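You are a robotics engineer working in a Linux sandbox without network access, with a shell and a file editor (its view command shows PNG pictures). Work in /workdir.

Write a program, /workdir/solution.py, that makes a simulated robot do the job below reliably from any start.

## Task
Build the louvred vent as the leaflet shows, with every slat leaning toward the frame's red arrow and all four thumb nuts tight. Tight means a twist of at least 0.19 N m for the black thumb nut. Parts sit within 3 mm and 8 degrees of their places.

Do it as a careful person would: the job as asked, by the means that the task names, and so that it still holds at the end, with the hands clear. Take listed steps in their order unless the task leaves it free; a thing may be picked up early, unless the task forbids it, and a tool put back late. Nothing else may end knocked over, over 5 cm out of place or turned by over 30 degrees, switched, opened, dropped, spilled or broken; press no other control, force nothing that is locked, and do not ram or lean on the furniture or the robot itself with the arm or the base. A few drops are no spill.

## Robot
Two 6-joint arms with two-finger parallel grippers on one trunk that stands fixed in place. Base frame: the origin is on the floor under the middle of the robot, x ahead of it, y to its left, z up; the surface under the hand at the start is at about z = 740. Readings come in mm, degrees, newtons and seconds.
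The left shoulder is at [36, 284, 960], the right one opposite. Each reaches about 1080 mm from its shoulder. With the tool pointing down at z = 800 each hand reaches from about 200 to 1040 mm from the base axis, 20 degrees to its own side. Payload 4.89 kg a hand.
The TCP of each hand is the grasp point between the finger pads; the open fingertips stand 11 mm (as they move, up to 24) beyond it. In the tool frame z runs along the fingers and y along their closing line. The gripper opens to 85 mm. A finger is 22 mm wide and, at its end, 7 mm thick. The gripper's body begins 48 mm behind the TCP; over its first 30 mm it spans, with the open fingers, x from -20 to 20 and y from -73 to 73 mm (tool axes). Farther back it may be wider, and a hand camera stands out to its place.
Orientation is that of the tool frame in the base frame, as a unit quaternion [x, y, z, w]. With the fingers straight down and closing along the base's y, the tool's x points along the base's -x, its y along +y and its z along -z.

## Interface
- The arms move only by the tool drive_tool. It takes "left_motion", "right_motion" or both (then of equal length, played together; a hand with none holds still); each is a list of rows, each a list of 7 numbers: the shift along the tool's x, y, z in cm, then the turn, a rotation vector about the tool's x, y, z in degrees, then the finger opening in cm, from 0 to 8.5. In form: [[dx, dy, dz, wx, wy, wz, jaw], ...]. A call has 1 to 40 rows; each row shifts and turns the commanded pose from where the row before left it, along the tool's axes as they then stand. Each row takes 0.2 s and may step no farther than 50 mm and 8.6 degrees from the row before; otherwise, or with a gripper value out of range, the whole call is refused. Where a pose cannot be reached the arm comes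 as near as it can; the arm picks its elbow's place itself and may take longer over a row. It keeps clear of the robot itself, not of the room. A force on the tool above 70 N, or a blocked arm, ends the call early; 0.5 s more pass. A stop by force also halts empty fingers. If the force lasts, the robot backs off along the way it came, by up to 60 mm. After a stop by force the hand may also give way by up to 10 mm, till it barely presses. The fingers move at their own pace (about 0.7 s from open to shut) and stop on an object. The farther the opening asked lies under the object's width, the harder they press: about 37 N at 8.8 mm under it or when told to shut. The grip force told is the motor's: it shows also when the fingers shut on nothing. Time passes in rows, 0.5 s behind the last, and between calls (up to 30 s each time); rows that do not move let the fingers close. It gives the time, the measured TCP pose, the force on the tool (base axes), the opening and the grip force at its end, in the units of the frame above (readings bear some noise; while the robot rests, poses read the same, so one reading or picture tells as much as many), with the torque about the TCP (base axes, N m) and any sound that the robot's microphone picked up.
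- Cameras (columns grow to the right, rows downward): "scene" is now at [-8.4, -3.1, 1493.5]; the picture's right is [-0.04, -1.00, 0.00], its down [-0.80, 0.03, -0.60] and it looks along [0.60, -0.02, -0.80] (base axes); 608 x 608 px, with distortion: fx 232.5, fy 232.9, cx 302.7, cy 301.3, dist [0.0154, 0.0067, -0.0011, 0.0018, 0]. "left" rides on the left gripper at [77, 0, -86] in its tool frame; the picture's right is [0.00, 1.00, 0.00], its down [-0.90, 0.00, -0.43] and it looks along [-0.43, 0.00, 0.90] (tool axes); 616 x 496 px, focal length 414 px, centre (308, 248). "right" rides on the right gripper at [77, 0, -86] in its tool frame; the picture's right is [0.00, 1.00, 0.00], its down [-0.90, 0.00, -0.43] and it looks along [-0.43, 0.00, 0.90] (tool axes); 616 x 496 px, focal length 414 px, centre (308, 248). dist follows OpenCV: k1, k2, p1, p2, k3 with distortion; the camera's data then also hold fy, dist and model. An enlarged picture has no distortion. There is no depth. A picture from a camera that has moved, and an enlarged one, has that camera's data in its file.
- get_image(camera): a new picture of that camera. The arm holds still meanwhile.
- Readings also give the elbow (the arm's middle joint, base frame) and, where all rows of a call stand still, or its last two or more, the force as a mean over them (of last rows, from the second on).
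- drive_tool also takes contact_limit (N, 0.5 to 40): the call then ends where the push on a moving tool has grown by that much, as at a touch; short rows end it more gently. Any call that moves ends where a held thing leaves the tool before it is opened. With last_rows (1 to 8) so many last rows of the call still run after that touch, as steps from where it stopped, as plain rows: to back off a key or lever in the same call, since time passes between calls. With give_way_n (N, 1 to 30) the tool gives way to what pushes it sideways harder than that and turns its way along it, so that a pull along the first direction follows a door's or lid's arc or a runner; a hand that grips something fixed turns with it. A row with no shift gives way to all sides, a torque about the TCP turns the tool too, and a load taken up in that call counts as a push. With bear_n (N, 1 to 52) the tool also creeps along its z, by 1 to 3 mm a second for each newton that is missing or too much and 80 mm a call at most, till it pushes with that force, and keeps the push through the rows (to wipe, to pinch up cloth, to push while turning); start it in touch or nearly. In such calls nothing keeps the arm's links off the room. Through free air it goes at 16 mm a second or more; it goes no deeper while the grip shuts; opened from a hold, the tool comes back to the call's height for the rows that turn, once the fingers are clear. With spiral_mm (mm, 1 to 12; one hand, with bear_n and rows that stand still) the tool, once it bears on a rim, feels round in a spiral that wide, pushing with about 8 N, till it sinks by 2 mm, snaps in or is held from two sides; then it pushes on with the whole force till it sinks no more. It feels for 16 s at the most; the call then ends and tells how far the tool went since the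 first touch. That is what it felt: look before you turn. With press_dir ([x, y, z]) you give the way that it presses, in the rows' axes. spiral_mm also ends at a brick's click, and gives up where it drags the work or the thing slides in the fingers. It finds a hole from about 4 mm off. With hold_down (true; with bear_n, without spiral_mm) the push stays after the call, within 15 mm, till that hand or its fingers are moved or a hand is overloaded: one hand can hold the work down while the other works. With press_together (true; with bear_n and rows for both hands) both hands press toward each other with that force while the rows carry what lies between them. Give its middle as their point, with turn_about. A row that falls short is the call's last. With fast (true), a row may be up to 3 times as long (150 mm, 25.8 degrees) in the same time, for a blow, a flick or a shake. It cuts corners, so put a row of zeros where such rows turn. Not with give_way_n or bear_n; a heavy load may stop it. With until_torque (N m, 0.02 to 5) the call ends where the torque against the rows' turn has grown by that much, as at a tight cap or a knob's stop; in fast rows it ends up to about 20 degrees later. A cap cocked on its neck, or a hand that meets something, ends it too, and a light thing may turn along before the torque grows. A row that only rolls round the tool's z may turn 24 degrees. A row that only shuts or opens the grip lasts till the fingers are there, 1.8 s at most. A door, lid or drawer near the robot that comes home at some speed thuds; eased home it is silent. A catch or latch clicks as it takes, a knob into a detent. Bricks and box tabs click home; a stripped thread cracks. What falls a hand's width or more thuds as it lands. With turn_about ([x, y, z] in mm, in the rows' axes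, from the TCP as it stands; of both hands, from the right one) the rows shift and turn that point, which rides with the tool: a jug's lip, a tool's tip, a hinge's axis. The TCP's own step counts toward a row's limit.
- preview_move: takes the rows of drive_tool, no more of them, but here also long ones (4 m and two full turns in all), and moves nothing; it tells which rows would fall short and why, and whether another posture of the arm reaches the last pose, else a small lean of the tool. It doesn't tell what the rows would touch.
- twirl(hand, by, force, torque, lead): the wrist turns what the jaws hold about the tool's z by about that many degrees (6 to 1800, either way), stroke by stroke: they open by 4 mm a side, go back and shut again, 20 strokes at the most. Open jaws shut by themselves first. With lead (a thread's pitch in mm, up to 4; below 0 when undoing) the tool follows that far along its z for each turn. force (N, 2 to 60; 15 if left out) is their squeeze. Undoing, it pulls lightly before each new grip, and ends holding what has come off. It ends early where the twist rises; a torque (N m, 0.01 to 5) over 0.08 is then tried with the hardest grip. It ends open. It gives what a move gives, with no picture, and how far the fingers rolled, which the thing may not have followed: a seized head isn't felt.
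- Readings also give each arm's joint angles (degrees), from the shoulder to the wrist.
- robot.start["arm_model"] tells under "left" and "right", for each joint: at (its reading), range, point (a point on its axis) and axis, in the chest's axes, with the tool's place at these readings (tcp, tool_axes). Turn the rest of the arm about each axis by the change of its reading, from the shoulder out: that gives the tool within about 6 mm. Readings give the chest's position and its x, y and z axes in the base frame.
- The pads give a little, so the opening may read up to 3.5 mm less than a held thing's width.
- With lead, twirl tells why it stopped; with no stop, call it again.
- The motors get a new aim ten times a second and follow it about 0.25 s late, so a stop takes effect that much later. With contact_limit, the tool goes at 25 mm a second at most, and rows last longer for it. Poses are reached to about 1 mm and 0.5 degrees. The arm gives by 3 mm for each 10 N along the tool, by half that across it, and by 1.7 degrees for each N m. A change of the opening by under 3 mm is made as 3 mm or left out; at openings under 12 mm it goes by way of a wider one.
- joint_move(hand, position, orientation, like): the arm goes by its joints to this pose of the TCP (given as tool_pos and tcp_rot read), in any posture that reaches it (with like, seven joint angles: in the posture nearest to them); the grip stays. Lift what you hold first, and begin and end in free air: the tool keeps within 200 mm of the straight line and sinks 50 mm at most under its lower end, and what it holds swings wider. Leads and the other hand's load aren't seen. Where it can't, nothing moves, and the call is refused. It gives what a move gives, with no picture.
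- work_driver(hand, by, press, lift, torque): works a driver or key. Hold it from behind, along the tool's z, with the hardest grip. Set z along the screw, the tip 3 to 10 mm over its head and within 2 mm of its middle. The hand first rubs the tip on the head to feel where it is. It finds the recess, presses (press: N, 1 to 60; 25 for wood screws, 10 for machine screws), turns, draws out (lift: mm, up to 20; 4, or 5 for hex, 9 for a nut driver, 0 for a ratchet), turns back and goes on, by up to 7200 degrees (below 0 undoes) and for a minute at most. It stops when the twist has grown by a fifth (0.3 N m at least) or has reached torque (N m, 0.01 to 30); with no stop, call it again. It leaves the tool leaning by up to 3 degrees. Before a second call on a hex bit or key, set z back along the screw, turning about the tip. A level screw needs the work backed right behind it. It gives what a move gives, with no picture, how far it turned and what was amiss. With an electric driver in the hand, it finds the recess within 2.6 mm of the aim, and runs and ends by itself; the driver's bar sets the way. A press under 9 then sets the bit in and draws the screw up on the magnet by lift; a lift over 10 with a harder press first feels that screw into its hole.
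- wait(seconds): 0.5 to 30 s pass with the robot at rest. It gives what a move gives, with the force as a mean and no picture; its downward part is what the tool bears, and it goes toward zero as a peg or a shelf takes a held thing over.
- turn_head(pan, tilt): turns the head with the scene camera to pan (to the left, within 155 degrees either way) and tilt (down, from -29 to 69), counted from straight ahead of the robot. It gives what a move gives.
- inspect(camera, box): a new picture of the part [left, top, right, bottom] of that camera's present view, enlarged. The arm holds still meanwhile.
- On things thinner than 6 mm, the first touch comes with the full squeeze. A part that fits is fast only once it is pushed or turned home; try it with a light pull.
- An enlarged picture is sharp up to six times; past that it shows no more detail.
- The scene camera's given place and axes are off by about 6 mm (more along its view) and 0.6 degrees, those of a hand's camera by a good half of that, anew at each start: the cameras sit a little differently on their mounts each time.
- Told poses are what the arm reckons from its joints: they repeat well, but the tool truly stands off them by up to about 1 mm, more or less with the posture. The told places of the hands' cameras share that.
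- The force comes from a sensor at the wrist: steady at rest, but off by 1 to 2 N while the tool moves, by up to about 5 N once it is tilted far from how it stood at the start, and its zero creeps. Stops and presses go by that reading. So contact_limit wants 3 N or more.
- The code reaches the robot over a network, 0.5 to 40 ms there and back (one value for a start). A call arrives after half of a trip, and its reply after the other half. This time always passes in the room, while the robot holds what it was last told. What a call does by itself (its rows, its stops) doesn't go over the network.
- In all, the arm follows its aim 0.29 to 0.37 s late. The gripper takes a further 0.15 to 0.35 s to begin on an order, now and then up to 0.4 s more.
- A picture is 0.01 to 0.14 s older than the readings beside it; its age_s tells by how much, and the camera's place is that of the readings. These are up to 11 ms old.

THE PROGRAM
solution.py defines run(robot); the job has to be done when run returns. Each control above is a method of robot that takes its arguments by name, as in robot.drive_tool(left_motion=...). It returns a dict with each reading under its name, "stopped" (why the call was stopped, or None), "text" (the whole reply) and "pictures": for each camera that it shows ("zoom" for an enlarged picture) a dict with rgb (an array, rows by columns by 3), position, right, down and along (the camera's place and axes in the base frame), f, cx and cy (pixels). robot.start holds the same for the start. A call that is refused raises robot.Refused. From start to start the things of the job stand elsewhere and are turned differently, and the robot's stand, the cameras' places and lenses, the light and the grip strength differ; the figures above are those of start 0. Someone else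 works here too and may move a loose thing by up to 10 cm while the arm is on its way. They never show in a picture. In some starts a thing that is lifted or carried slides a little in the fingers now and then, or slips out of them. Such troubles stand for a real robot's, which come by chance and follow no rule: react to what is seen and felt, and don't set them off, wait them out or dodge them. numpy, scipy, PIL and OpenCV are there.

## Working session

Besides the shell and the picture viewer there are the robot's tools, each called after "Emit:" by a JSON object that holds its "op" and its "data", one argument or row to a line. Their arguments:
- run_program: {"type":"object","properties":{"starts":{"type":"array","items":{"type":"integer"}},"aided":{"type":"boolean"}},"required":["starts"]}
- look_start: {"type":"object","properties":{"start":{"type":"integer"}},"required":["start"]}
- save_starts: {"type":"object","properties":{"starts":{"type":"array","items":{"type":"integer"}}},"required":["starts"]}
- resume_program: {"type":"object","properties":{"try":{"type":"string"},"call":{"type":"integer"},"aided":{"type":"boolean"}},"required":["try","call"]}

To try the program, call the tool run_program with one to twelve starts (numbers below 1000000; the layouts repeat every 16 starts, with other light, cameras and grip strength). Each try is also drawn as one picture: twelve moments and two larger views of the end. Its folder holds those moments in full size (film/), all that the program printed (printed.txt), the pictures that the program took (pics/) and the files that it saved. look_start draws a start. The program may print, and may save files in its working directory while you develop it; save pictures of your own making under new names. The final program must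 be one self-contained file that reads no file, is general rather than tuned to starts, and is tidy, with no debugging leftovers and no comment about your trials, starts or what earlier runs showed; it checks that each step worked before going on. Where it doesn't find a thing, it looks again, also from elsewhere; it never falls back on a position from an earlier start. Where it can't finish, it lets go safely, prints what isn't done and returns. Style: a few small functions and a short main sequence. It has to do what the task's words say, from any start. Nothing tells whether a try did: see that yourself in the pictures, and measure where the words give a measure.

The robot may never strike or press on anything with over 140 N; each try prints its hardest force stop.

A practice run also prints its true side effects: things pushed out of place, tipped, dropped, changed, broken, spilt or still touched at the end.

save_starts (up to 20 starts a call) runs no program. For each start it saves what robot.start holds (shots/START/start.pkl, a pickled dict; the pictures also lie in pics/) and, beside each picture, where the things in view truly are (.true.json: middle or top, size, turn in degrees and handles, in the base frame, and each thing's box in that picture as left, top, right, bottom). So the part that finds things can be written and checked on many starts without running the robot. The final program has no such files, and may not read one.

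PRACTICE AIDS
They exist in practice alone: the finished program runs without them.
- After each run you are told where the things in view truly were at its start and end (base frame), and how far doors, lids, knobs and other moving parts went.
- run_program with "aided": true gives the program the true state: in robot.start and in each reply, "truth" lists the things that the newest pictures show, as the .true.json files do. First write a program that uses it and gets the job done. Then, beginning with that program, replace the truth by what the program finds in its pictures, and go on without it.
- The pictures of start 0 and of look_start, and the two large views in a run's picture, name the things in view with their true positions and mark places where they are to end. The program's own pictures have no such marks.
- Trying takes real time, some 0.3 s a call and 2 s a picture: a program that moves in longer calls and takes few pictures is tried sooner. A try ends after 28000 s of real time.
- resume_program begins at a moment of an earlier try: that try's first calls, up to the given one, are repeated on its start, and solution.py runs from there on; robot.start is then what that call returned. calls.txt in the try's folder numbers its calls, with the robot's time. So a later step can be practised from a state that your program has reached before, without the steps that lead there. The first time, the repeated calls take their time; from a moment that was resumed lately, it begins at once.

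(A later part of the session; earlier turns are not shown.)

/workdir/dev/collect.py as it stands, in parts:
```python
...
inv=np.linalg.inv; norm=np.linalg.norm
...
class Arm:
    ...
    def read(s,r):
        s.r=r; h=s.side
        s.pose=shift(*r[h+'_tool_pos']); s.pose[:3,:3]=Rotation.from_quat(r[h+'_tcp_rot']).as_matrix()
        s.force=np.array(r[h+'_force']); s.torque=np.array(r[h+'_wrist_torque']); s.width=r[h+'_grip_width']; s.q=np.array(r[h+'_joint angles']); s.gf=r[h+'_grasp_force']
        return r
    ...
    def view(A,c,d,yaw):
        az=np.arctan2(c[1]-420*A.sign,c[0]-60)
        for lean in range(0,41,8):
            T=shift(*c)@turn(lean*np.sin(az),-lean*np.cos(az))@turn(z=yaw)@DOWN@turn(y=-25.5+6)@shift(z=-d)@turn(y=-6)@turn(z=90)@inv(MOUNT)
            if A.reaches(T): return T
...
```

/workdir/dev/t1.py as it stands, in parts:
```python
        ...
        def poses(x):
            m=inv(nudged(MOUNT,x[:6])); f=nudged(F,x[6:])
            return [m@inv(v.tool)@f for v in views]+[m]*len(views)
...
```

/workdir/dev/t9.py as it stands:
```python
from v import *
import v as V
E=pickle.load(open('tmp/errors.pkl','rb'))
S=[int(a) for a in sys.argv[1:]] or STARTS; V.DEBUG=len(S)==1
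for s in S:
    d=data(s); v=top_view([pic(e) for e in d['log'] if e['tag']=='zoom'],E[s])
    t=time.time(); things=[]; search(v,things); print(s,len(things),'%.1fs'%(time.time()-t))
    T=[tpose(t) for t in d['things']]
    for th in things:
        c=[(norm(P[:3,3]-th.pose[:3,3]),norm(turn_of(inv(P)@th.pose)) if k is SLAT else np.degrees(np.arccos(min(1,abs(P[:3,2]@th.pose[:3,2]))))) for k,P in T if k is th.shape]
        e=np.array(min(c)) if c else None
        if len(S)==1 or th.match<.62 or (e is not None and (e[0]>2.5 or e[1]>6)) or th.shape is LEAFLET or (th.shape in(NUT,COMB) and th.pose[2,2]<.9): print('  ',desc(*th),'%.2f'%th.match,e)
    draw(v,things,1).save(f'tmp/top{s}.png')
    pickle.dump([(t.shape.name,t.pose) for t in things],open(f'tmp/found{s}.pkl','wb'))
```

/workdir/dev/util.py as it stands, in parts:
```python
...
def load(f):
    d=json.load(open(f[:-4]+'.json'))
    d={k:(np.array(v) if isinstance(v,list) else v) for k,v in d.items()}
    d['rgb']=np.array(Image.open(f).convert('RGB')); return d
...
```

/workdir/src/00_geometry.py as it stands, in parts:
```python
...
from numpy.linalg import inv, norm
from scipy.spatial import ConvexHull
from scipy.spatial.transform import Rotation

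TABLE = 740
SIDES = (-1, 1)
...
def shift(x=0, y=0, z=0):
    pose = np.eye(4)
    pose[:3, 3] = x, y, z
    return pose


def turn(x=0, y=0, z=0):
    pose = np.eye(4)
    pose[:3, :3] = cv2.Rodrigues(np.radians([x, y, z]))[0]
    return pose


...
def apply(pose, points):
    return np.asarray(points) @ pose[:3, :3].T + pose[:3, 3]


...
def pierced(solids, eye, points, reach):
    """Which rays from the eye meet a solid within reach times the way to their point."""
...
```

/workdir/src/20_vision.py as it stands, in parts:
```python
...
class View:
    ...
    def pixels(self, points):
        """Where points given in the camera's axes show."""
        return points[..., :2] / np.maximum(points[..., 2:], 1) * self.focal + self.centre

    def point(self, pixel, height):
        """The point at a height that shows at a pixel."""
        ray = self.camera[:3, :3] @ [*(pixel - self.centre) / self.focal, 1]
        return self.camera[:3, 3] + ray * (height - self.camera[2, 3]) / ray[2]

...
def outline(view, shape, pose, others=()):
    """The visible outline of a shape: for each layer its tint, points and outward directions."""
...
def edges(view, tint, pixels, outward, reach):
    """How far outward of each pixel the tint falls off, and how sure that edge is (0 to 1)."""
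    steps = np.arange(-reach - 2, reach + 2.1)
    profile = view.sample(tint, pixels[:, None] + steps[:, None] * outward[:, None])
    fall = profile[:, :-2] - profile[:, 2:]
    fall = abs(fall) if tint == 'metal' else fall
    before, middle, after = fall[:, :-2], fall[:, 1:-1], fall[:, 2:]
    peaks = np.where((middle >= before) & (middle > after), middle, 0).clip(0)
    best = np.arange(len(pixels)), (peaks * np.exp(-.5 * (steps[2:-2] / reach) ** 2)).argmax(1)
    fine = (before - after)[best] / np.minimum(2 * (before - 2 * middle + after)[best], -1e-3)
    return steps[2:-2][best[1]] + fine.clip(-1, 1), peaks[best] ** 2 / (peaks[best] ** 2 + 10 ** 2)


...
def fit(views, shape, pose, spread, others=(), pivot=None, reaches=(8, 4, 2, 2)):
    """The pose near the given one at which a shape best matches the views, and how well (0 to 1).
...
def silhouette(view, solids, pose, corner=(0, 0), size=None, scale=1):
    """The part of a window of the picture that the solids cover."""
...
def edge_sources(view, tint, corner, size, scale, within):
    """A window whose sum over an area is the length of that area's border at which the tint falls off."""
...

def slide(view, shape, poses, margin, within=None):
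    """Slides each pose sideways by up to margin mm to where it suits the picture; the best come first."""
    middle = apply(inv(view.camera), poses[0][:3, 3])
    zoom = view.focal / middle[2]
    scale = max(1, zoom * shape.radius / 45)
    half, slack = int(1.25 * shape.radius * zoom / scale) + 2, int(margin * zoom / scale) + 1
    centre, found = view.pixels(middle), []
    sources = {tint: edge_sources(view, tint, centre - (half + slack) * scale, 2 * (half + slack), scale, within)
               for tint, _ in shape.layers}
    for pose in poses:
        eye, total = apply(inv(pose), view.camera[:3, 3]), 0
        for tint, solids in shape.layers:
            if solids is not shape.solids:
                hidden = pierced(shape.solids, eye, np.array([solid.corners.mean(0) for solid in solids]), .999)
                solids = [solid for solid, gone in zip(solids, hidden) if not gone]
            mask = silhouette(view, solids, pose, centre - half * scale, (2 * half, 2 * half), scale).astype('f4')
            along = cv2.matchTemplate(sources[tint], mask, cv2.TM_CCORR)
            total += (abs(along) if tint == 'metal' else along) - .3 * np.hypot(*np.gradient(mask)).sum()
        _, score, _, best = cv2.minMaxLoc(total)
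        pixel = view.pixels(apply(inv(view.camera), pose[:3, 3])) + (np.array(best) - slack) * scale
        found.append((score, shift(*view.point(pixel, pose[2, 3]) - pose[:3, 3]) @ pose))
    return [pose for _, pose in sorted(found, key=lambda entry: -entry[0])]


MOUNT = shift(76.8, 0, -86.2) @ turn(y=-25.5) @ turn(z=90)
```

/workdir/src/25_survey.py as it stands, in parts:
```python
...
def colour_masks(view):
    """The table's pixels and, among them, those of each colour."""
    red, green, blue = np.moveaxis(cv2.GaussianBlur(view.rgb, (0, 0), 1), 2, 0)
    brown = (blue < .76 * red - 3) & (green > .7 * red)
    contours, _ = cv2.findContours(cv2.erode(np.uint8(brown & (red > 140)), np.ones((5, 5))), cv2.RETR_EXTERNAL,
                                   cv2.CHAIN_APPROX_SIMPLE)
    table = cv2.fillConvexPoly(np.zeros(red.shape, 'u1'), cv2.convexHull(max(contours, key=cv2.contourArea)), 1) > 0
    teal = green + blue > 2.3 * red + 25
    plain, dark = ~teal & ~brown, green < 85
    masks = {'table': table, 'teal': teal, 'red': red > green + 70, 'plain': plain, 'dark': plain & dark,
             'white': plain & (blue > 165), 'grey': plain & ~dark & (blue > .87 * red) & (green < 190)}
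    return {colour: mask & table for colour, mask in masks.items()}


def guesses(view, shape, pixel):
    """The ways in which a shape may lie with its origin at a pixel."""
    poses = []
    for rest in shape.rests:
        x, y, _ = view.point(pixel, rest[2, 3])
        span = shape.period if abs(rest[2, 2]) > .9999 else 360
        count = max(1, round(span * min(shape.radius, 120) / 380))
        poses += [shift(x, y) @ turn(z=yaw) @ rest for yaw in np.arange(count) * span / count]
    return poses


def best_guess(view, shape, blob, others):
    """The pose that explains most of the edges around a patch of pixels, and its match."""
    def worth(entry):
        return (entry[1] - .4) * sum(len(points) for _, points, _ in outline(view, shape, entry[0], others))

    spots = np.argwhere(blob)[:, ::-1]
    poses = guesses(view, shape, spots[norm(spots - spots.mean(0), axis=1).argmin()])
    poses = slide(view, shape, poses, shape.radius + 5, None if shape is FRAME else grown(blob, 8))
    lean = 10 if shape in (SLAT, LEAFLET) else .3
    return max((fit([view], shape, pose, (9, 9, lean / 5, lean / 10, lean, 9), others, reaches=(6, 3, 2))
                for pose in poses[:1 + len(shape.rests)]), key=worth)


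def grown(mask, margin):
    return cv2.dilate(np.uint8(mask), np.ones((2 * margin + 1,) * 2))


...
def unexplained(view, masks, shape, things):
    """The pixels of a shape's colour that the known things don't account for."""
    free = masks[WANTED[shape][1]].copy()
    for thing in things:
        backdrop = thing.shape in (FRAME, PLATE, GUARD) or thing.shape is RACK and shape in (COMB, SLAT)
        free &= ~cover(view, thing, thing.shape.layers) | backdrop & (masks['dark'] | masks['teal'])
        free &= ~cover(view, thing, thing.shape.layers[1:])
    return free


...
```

```bash
cd /workdir && python - <<'EOF'
s=open('src/20_vision.py').read()
a=s.index("def slide("); b=s.index("MOUNT =")
s=s[:a]+'''def slide(view, shape, poses, margin, within=None):
    """Slides each pose sideways by up to margin mm to where it suits the picture; gives (score, pose) pairs."""
    middle = apply(inv(view.camera), poses[0][:3, 3])
    zoom = view.focal / middle[2]
    scale = max(1, zoom * shape.radius / 36)
    half, slack = int(1.2 * shape.radius * zoom / scale) + 2, int(margin * zoom / scale) + 1
    centre, size, found = view.pixels(middle), next_fast_len(2 * (half + slack), True), []
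    sources = {tint: rfft2(edge_sources(view, tint, centre - (half + slack) * scale, size, scale, within))
               for tint, _ in shape.layers}
    for pose in poses:
        eye, total = apply(inv(pose), view.camera[:3, 3]), 0
        for tint, solids in shape.layers:
            if solids is not shape.solids:
                hidden = pierced(shape.solids, eye, np.array([solid.corners.mean(0) for solid in solids]), .999)
                solids = [solid for solid, gone in zip(solids, hidden) if not gone]
            mask = silhouette(view, solids, pose, centre - half * scale, (size, size), scale).astype('f4')
            along = irfft2(sources[tint] * rfft2(mask).conj(), mask.shape)[:2 * slack + 1, :2 * slack + 1]
            total += (abs(along) if tint == 'metal' else along) - .3 * np.hypot(*np.gradient(mask)).sum()
        _, score, _, best = cv2.minMaxLoc(total)
        pixel = view.pixels(apply(inv(view.camera), pose[:3, 3])) + (np.array(best) - slack) * scale
        found.append((score, shift(*view.point(pixel, pose[2, 3]) - pose[:3, 3]) @ pose))
    return found


def best(scored):
    return max(scored, key=lambda entry: entry[0])[1]


'''+s[b:]
s=s.replace("_, score, _, best = cv2.minMaxLoc(total)","_, score, _, peak = cv2.minMaxLoc(total)").replace("np.array(best) - slack","np.array(peak) - slack")
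s=s.replace("best = np.arange(len(pixels))","top = np.arange(len(pixels))").replace("[best]","[top]").replace("best[1]","top[1]")
open('src/20_vision.py','w').write(s)
s=open('src/00_geometry.py').read()
s=s.replace("from scipy.spatial import ConvexHull","from scipy.fft import irfft2, next_fast_len, rfft2\nfrom scipy.spatial import ConvexHull").replace("TABLE = 740","cv2.setNumThreads(1)\n\nTABLE = 740")
open('src/00_geometry.py','w').write(s)
s=open('src/25_survey.py').read()
a=s.index("def guesses"); b=s.index("def grown")
s=s[:a]+'''def guesses(view, shape, blob):
    """For each way that a shape may lie, and either way round, its likeliest pose at a patch of pixels."""
    spots, near = np.argwhere(blob)[:, ::-1], None if shape is FRAME else grown(blob, 8)
    for rest in shape.rests:
        x, y, _ = view.point(spots[norm(spots - spots.mean(0), axis=1).argmin()], rest[2, 3])
        span = shape.period if abs(rest[2, 2]) > .9999 else 360
        yaws = np.linspace(0, span, max(1, round(span * min(shape.radius, 120) / 380)), endpoint=False)
        scored = slide(view, shape, [shift(x, y) @ turn(z=yaw) @ rest for yaw in yaws], shape.radius + 5, near)
        first = best(scored)
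        yield first
        if span == 360:
            yield best([entry for entry in scored if entry[1][:3, 1] @ first[:3, 1] < 0])


def identify(view, shape, blob, others):
    """The pose that explains most of the edges around a patch of pixels, and its match."""
    lean, scored = 10 if shape in (SLAT, LEAFLET) else .3, []
    for guess in guesses(view, shape, blob):
        pose, match = fit([view], shape, guess, (9, 9, lean / 5, lean / 10, lean, 9), others, reaches=(6, 3, 2))
        length = sum(len(points) for _, points, _ in outline(view, shape, pose, others))
        scored.append(((match - .4) * length, (pose, match)))
    return best(scored)


'''+s[b:]
s=s.replace("best_guess(view","identify(view")
s=s.replace("backdrop = thing.shape in (FRAME, PLATE, GUARD) or thing.shape is RACK and shape in (COMB, SLAT)","backdrop = thing.shape in (FRAME, PLATE, GUARD, RACK)[:{SLEEVE: 2, NUT: 3}.get(shape)]")
s=s.replace("brown = (blue < .76 * red - 3) & (green > .7 * red)","brown = (blue < .76 * red - 3) & (green > .6 * red)").replace("plain, dark = ~teal & ~brown,","plain, dark = ~teal & ~brown & (red > 0),")
open('src/25_survey.py','w').write(s)
EOF
export OMP_NUM_THREADS=1 OPENBLAS_NUM_THREADS=1; python dev/t9.py 16 18 19 21 22 23 > tmp/o1 & python dev/t9.py 24 26 27 28 29 31 > tmp/o2; wait; cat tmp/o1 tmp/o2
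```

```text
16 22 16.4s
   leaflet [946.9  38.4 743.4] yaw   -1.7 tilt   30.0 pitch  -0.3 0.60 None
   slat    [787.  196.9 757.9] yaw  -90.5 tilt    0.2 pitch   0.8 0.83 [16.8   2.91]
   slat    [777.5 268.9 768.9] yaw   90.4 tilt   -5.4 pitch   0.1 0.60 [3.08 8.46]
   nut     [ 533.1 -353.9  748. ] yaw   -0.1 tilt -180.0 pitch  -0.0 0.60 None
   sleeve  [ 801.3 -345.3  763. ] yaw    0.4 tilt    0.0 pitch   0.0 0.61 [1.02 0.  ]
   sleeve  [ 555. -147.  763.] yaw   -0.1 tilt    0.0 pitch  -0.0 0.59 [0.99 0.  ]
   sleeve  [ 599.9 -147.6  763. ] yaw   -0.1 tilt    0.0 pitch   0.0 0.57 [0.41 0.  ]
18 23 14.2s
   leaflet [887.9 -56.5 741.6] yaw    9.1 tilt   32.5 pitch   3.1 0.57 None
   rack    [727.  215.4 740. ] yaw   -0.0 tilt    0.7 pitch  -0.0 0.57 None
19 21 17.7s
   leaflet [832.4 -50.8 749.3] yaw   -8.0 tilt   29.0 pitch   0.3 0.75 None
   frame   [ 634.  -165.4  740. ] yaw   12.2 tilt    1.0 pitch  -0.0 0.72 [2.99 1.03]
   slat    [676.9 219.1 769.1] yaw   90.0 tilt   -4.2 pitch   0.1 0.66 [2.79 7.18]
21 22 19.2s
   leaflet [953.2  27.7 744.8] yaw    4.9 tilt   29.2 pitch  -0.1 0.66 None
   slat    [787.2 156.4 758. ] yaw  -90.4 tilt    2.1 pitch   0.6 0.86 [16.75  1.18]
   slat    [776.9 274.9 768.9] yaw  -90.0 tilt   -1.8 pitch   0.0 0.77 [2.7  4.83]
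   slat    [888.  305.7 757.8] yaw  -94.1 tilt   13.2 pitch   0.1 0.65 [27.74  7.53]
   slat    [776.2 346.5 768.9] yaw   90.3 tilt    4.2 pitch   0.1 0.58 [1.33 1.3 ]
   sleeve  [ 634.6 -447.3  747. ] yaw   90.8 tilt   90.0 pitch   0.0 0.60 [ 3.12 89.75]
   sleeve  [ 859.3 -160.8  763. ] yaw   -0.5 tilt   -0.0 pitch   0.0 0.57 [0.29 0.  ]
   sleeve  [730.7 371.2 747. ] yaw  -90.4 tilt   90.0 pitch  -0.0 0.51 [411.4  90. ]
22 23 17.1s
   leaflet [969.6 -30.3 749. ] yaw   -2.4 tilt   25.6 pitch  -0.8 0.62 None
   frame   [772.8 -87.4 740. ] yaw  175.8 tilt   -0.9 pitch   0.0 0.76 [4.79 0.92]
   slat    [980.6 237.7 743.3] yaw -102.5 tilt   66.1 pitch  -0.3 0.90 [2.65 0.59]
   sleeve  [ 619.  -239.9  763. ] yaw   -0.2 tilt    0.0 pitch  -0.0 0.59 [0.08 0.  ]
   sleeve  [576.4 -94.2 763. ] yaw   -0.2 tilt    0.0 pitch   0.0 0.59 [0.58 0.  ]
23 22 17.9s
   leaflet [ 841.1 -193.3  743. ] yaw    6.5 tilt   29.0 pitch   1.9 0.45 None
   slat    [677.6 219.2 769. ] yaw   90.3 tilt   -4.3 pitch   0.2 0.66 [3.42 7.3 ]
   nut     [ 558.2 -474.3  753. ] yaw  -27.8 tilt   90.0 pitch  -0.0 0.55 None
   sleeve  [ 423.8 -324.3  763. ] yaw   -0.1 tilt   -0.0 pitch   0.0 0.61 [0.78 0.  ]
   sleeve  [ 486.8 -218.2  763. ] yaw   -0.1 tilt    0.0 pitch  -0.0 0.61 [0.81 0.  ]
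   sleeve  [ 520.5 -114.6  763. ] yaw   -0.1 tilt    0.0 pitch  -0.0 0.54 [0.61 0.  ]
24 23 14.2s
   leaflet [981.8 -91.4 744.7] yaw  -13.0 tilt   26.6 pitch  -0.2 0.55 None
   rack    [823.4 115.4 740. ] yaw    0.1 tilt   -0.2 pitch  -0.0 0.54 None
   slat    [836.6 230.2 757.7] yaw   89.8 tilt    2.8 pitch   0.2 0.86 [16.52  0.32]
   slat    [719.2  87.2 752.2] yaw  175.2 tilt   19.7 pitch  -0.5 0.74 [10.27 46.33]
   sleeve  [ 593.6 -199.4  763. ] yaw   -0.1 tilt    0.0 pitch  -0.0 0.62 [0.87 0.  ]
   sleeve  [ 616.7 -240.3  763. ] yaw   -0.1 tilt    0.0 pitch  -0.0 0.60 [0.98 0.  ]
   sleeve  [ 660.8 -659.5  763. ] yaw   -0.1 tilt    0.0 pitch  -0.0 0.59 [0.91 0.01]
   sleeve  [ 630.6 -153.7  763. ] yaw   -0.2 tilt    0.0 pitch  -0.0 0.56 [1.47 0.  ]
26 23 12.3s
   leaflet [954.7 -87.3 745.5] yaw    5.9 tilt   26.1 pitch  -0.9 0.57 None
   frame   [757.4 -92.4 740. ] yaw   25.4 tilt    1.1 pitch   0.0 0.63 [3.44 1.13]
   slat    [786.5 300.  758. ] yaw   89.9 tilt    8.7 pitch  -0.2 0.67 [16.19  5.69]
   slat    [777.5 269.6 769.1] yaw   89.9 tilt   -5.7 pitch   0.1 0.62 [3.56 8.69]
   sleeve  [ 593.7 -277.5  763. ] yaw    0.4 tilt    0.0 pitch   0.0 0.53 [7.99 0.01]
27 22 16.9s
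   leaflet [1044.6 -161.1  745.7] yaw    4.6 tilt   24.4 pitch  -2.1 0.47 None
   slat    [888.1 187.  757.9] yaw  -90.4 tilt    2.0 pitch   0.6 0.85 [17.7   1.24]
   slat    [888.8 217.8 757.9] yaw  -90.3 tilt    0.3 pitch   0.6 0.82 [18.3   2.79]
   slat    [888.5 279.3 757.7] yaw  -90.5 tilt   -2.2 pitch   0.9 0.80 [18.68  5.33]
   slat    [888.7 351.9 757.8] yaw   89.6 tilt    4.8 pitch   0.0 0.68 [18.38  1.82]
   nut     [ 640.6 -413.1  751.3] yaw -155.8 tilt   50.0 pitch   0.0 0.59 None
   sleeve  [ 621.4 -358.5  763. ] yaw   -0.1 tilt    0.0 pitch   0.0 0.53 [1.45 0.  ]
28 20 20.3s
   leaflet [1004.3  -16.4  748.6] yaw   -4.1 tilt   26.5 pitch   1.0 0.65 None
   slat    [805.6 123.  743.6] yaw  122.6 tilt   62.7 pitch  -0.9 0.88 [5.84 3.69]
   slat    [838.4 187.7 757.8] yaw  -90.2 tilt    2.3 pitch   0.6 0.87 [18.02  0.95]
   slat    [826.6 275.8 769.1] yaw  -90.1 tilt   -2.7 pitch   0.0 0.80 [3.23 5.74]
   slat    [826.6 245.5 769. ] yaw  -90.0 tilt   -0.7 pitch   0.0 0.79 [2.97 3.66]
   slat    [710.8 288.4 758. ] yaw -177.5 tilt   20.8 pitch  -0.0 0.66 [14.07 45.16]
   sleeve  [ 683.1 -260.6  763. ] yaw    0.1 tilt    0.0 pitch   0.0 0.71 [8.73 0.  ]
   sleeve  [843.2 -30.7 763. ] yaw   -0.0 tilt    0.0 pitch   0.0 0.58 [0.36 0.  ]
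29 22 18.9s
   leaflet [886.  -56.6 741.7] yaw   11.5 tilt   32.5 pitch   3.0 0.63 None
   slat    [736.1 327.1 758.1] yaw  -90.2 tilt    8.3 pitch  -0.0 0.73 [16.14  5.28]
   slat    [616.4 310.7 758.1] yaw -177.5 tilt   16.7 pitch  -0.0 0.70 [14.6  49.32]
   sleeve  [ 502.2 -138.8  763. ] yaw   -0.2 tilt    0.0 pitch  -0.0 0.61 [0.28 0.  ]
31 21 19.5s
   leaflet [833.   -9.4 748.6] yaw    3.5 tilt   29.4 pitch  -0.5 0.76 None
   slat    [638.1 224.2 769.1] yaw  -91.1 tilt   -1.1 pitch   0.0 0.84 [2.69 5.18]
   slat    [684.7 330.4 758. ] yaw   89.5 tilt    6.1 pitch  -0.2 0.68 [15.06  3.2 ]
   sleeve  [ 526.9 -336.1  763. ] yaw   -0.0 tilt    0.0 pitch   0.0 0.66 [8.04 0.01]
   sleeve  [628.3 319.8 747. ] yaw  -90.2 tilt   90.0 pitch  -0.0 0.63 [559.6  90. ]
   sleeve  [ 707.2 -233.1  763. ] yaw    0.1 tilt    0.0 pitch  -0.0 0.61 [0.93 0.01]
```

```bash
cd /workdir && df -h . | tail -1 && python - <<'EOF'
import json,glob,numpy as np
for s in range(16):
    T=json.load(open(glob.glob(f'shots/{s}/pics/*scene.true.json')[0]))
    T=T if isinstance(T,list) else T.get('things',T)
    r=sorted([(t['centre'][1],t['centre'][0],t['yaw'],t['tilt'],t['centre'][2]) for t in T if 'slat' in t['name'] and t['centre'][2]>760])
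    f=[t for t in T if 'frame' in t['name']][0]
    print(s,f['centre'][:2],f['yaw'],' '.join('%d%s%s'%(y,'>' if yaw>0 else '<','' if abs(x-np.median([a[1] for a in r]))<3 else '(%+d,z%d)'%(x-np.median([a[1] for a in r]),z)) for y,x,yaw,t,z in r))
EOF
```

```text
/dev/vda        252G  2.3G   79G   3% /
0 [744.0, -106.0] -93.0 193< 223< 267>
1 [725.0, -80.0] -90.0 103< 133< 193< 223< 297>
2 [675.0, -76.0] -102.0 103< 133< 193< 223< 297>(-18,z769) 327>
3 [631.0, -165.0] 12.0 53< 113< 143< 173< 217>
4 [601.0, -26.0] 81.0 153< 213< 243< 273< 377>
5 [725.0, -26.0] -89.0 153< 273< 303<(+87,z767) 347> 377>
6 [768.0, -87.0] 176.0 53< 83< 113< 143< 173<
7 [637.0, -129.0] -88.0 53< 83<(+58,z769) 143< 173< 217>
8 [793.0, -199.0] -89.0 3< 63< 93< 123< 167> 227>
9 [665.0, -132.0] -91.0 53< 83< 113< 173< 247> 277>
10 [754.0, -92.0] 25.0 103< 133< 163< 193< 267> 297>
11 [867.0, -40.0] -90.0 183< 213< 273< 347>
12 [672.0, -35.0] -174.0 183< 243< 273< 347>
13 [712.0, 15.0] -95.0 203< 233< 323< 397>
14 [704.0, -81.0] -121.0 103< 133< 163< 193< 223< 297>
15 [636.0, -65.0] -88.0 133< 163< 223<(-39,z768) 297> 327>
```

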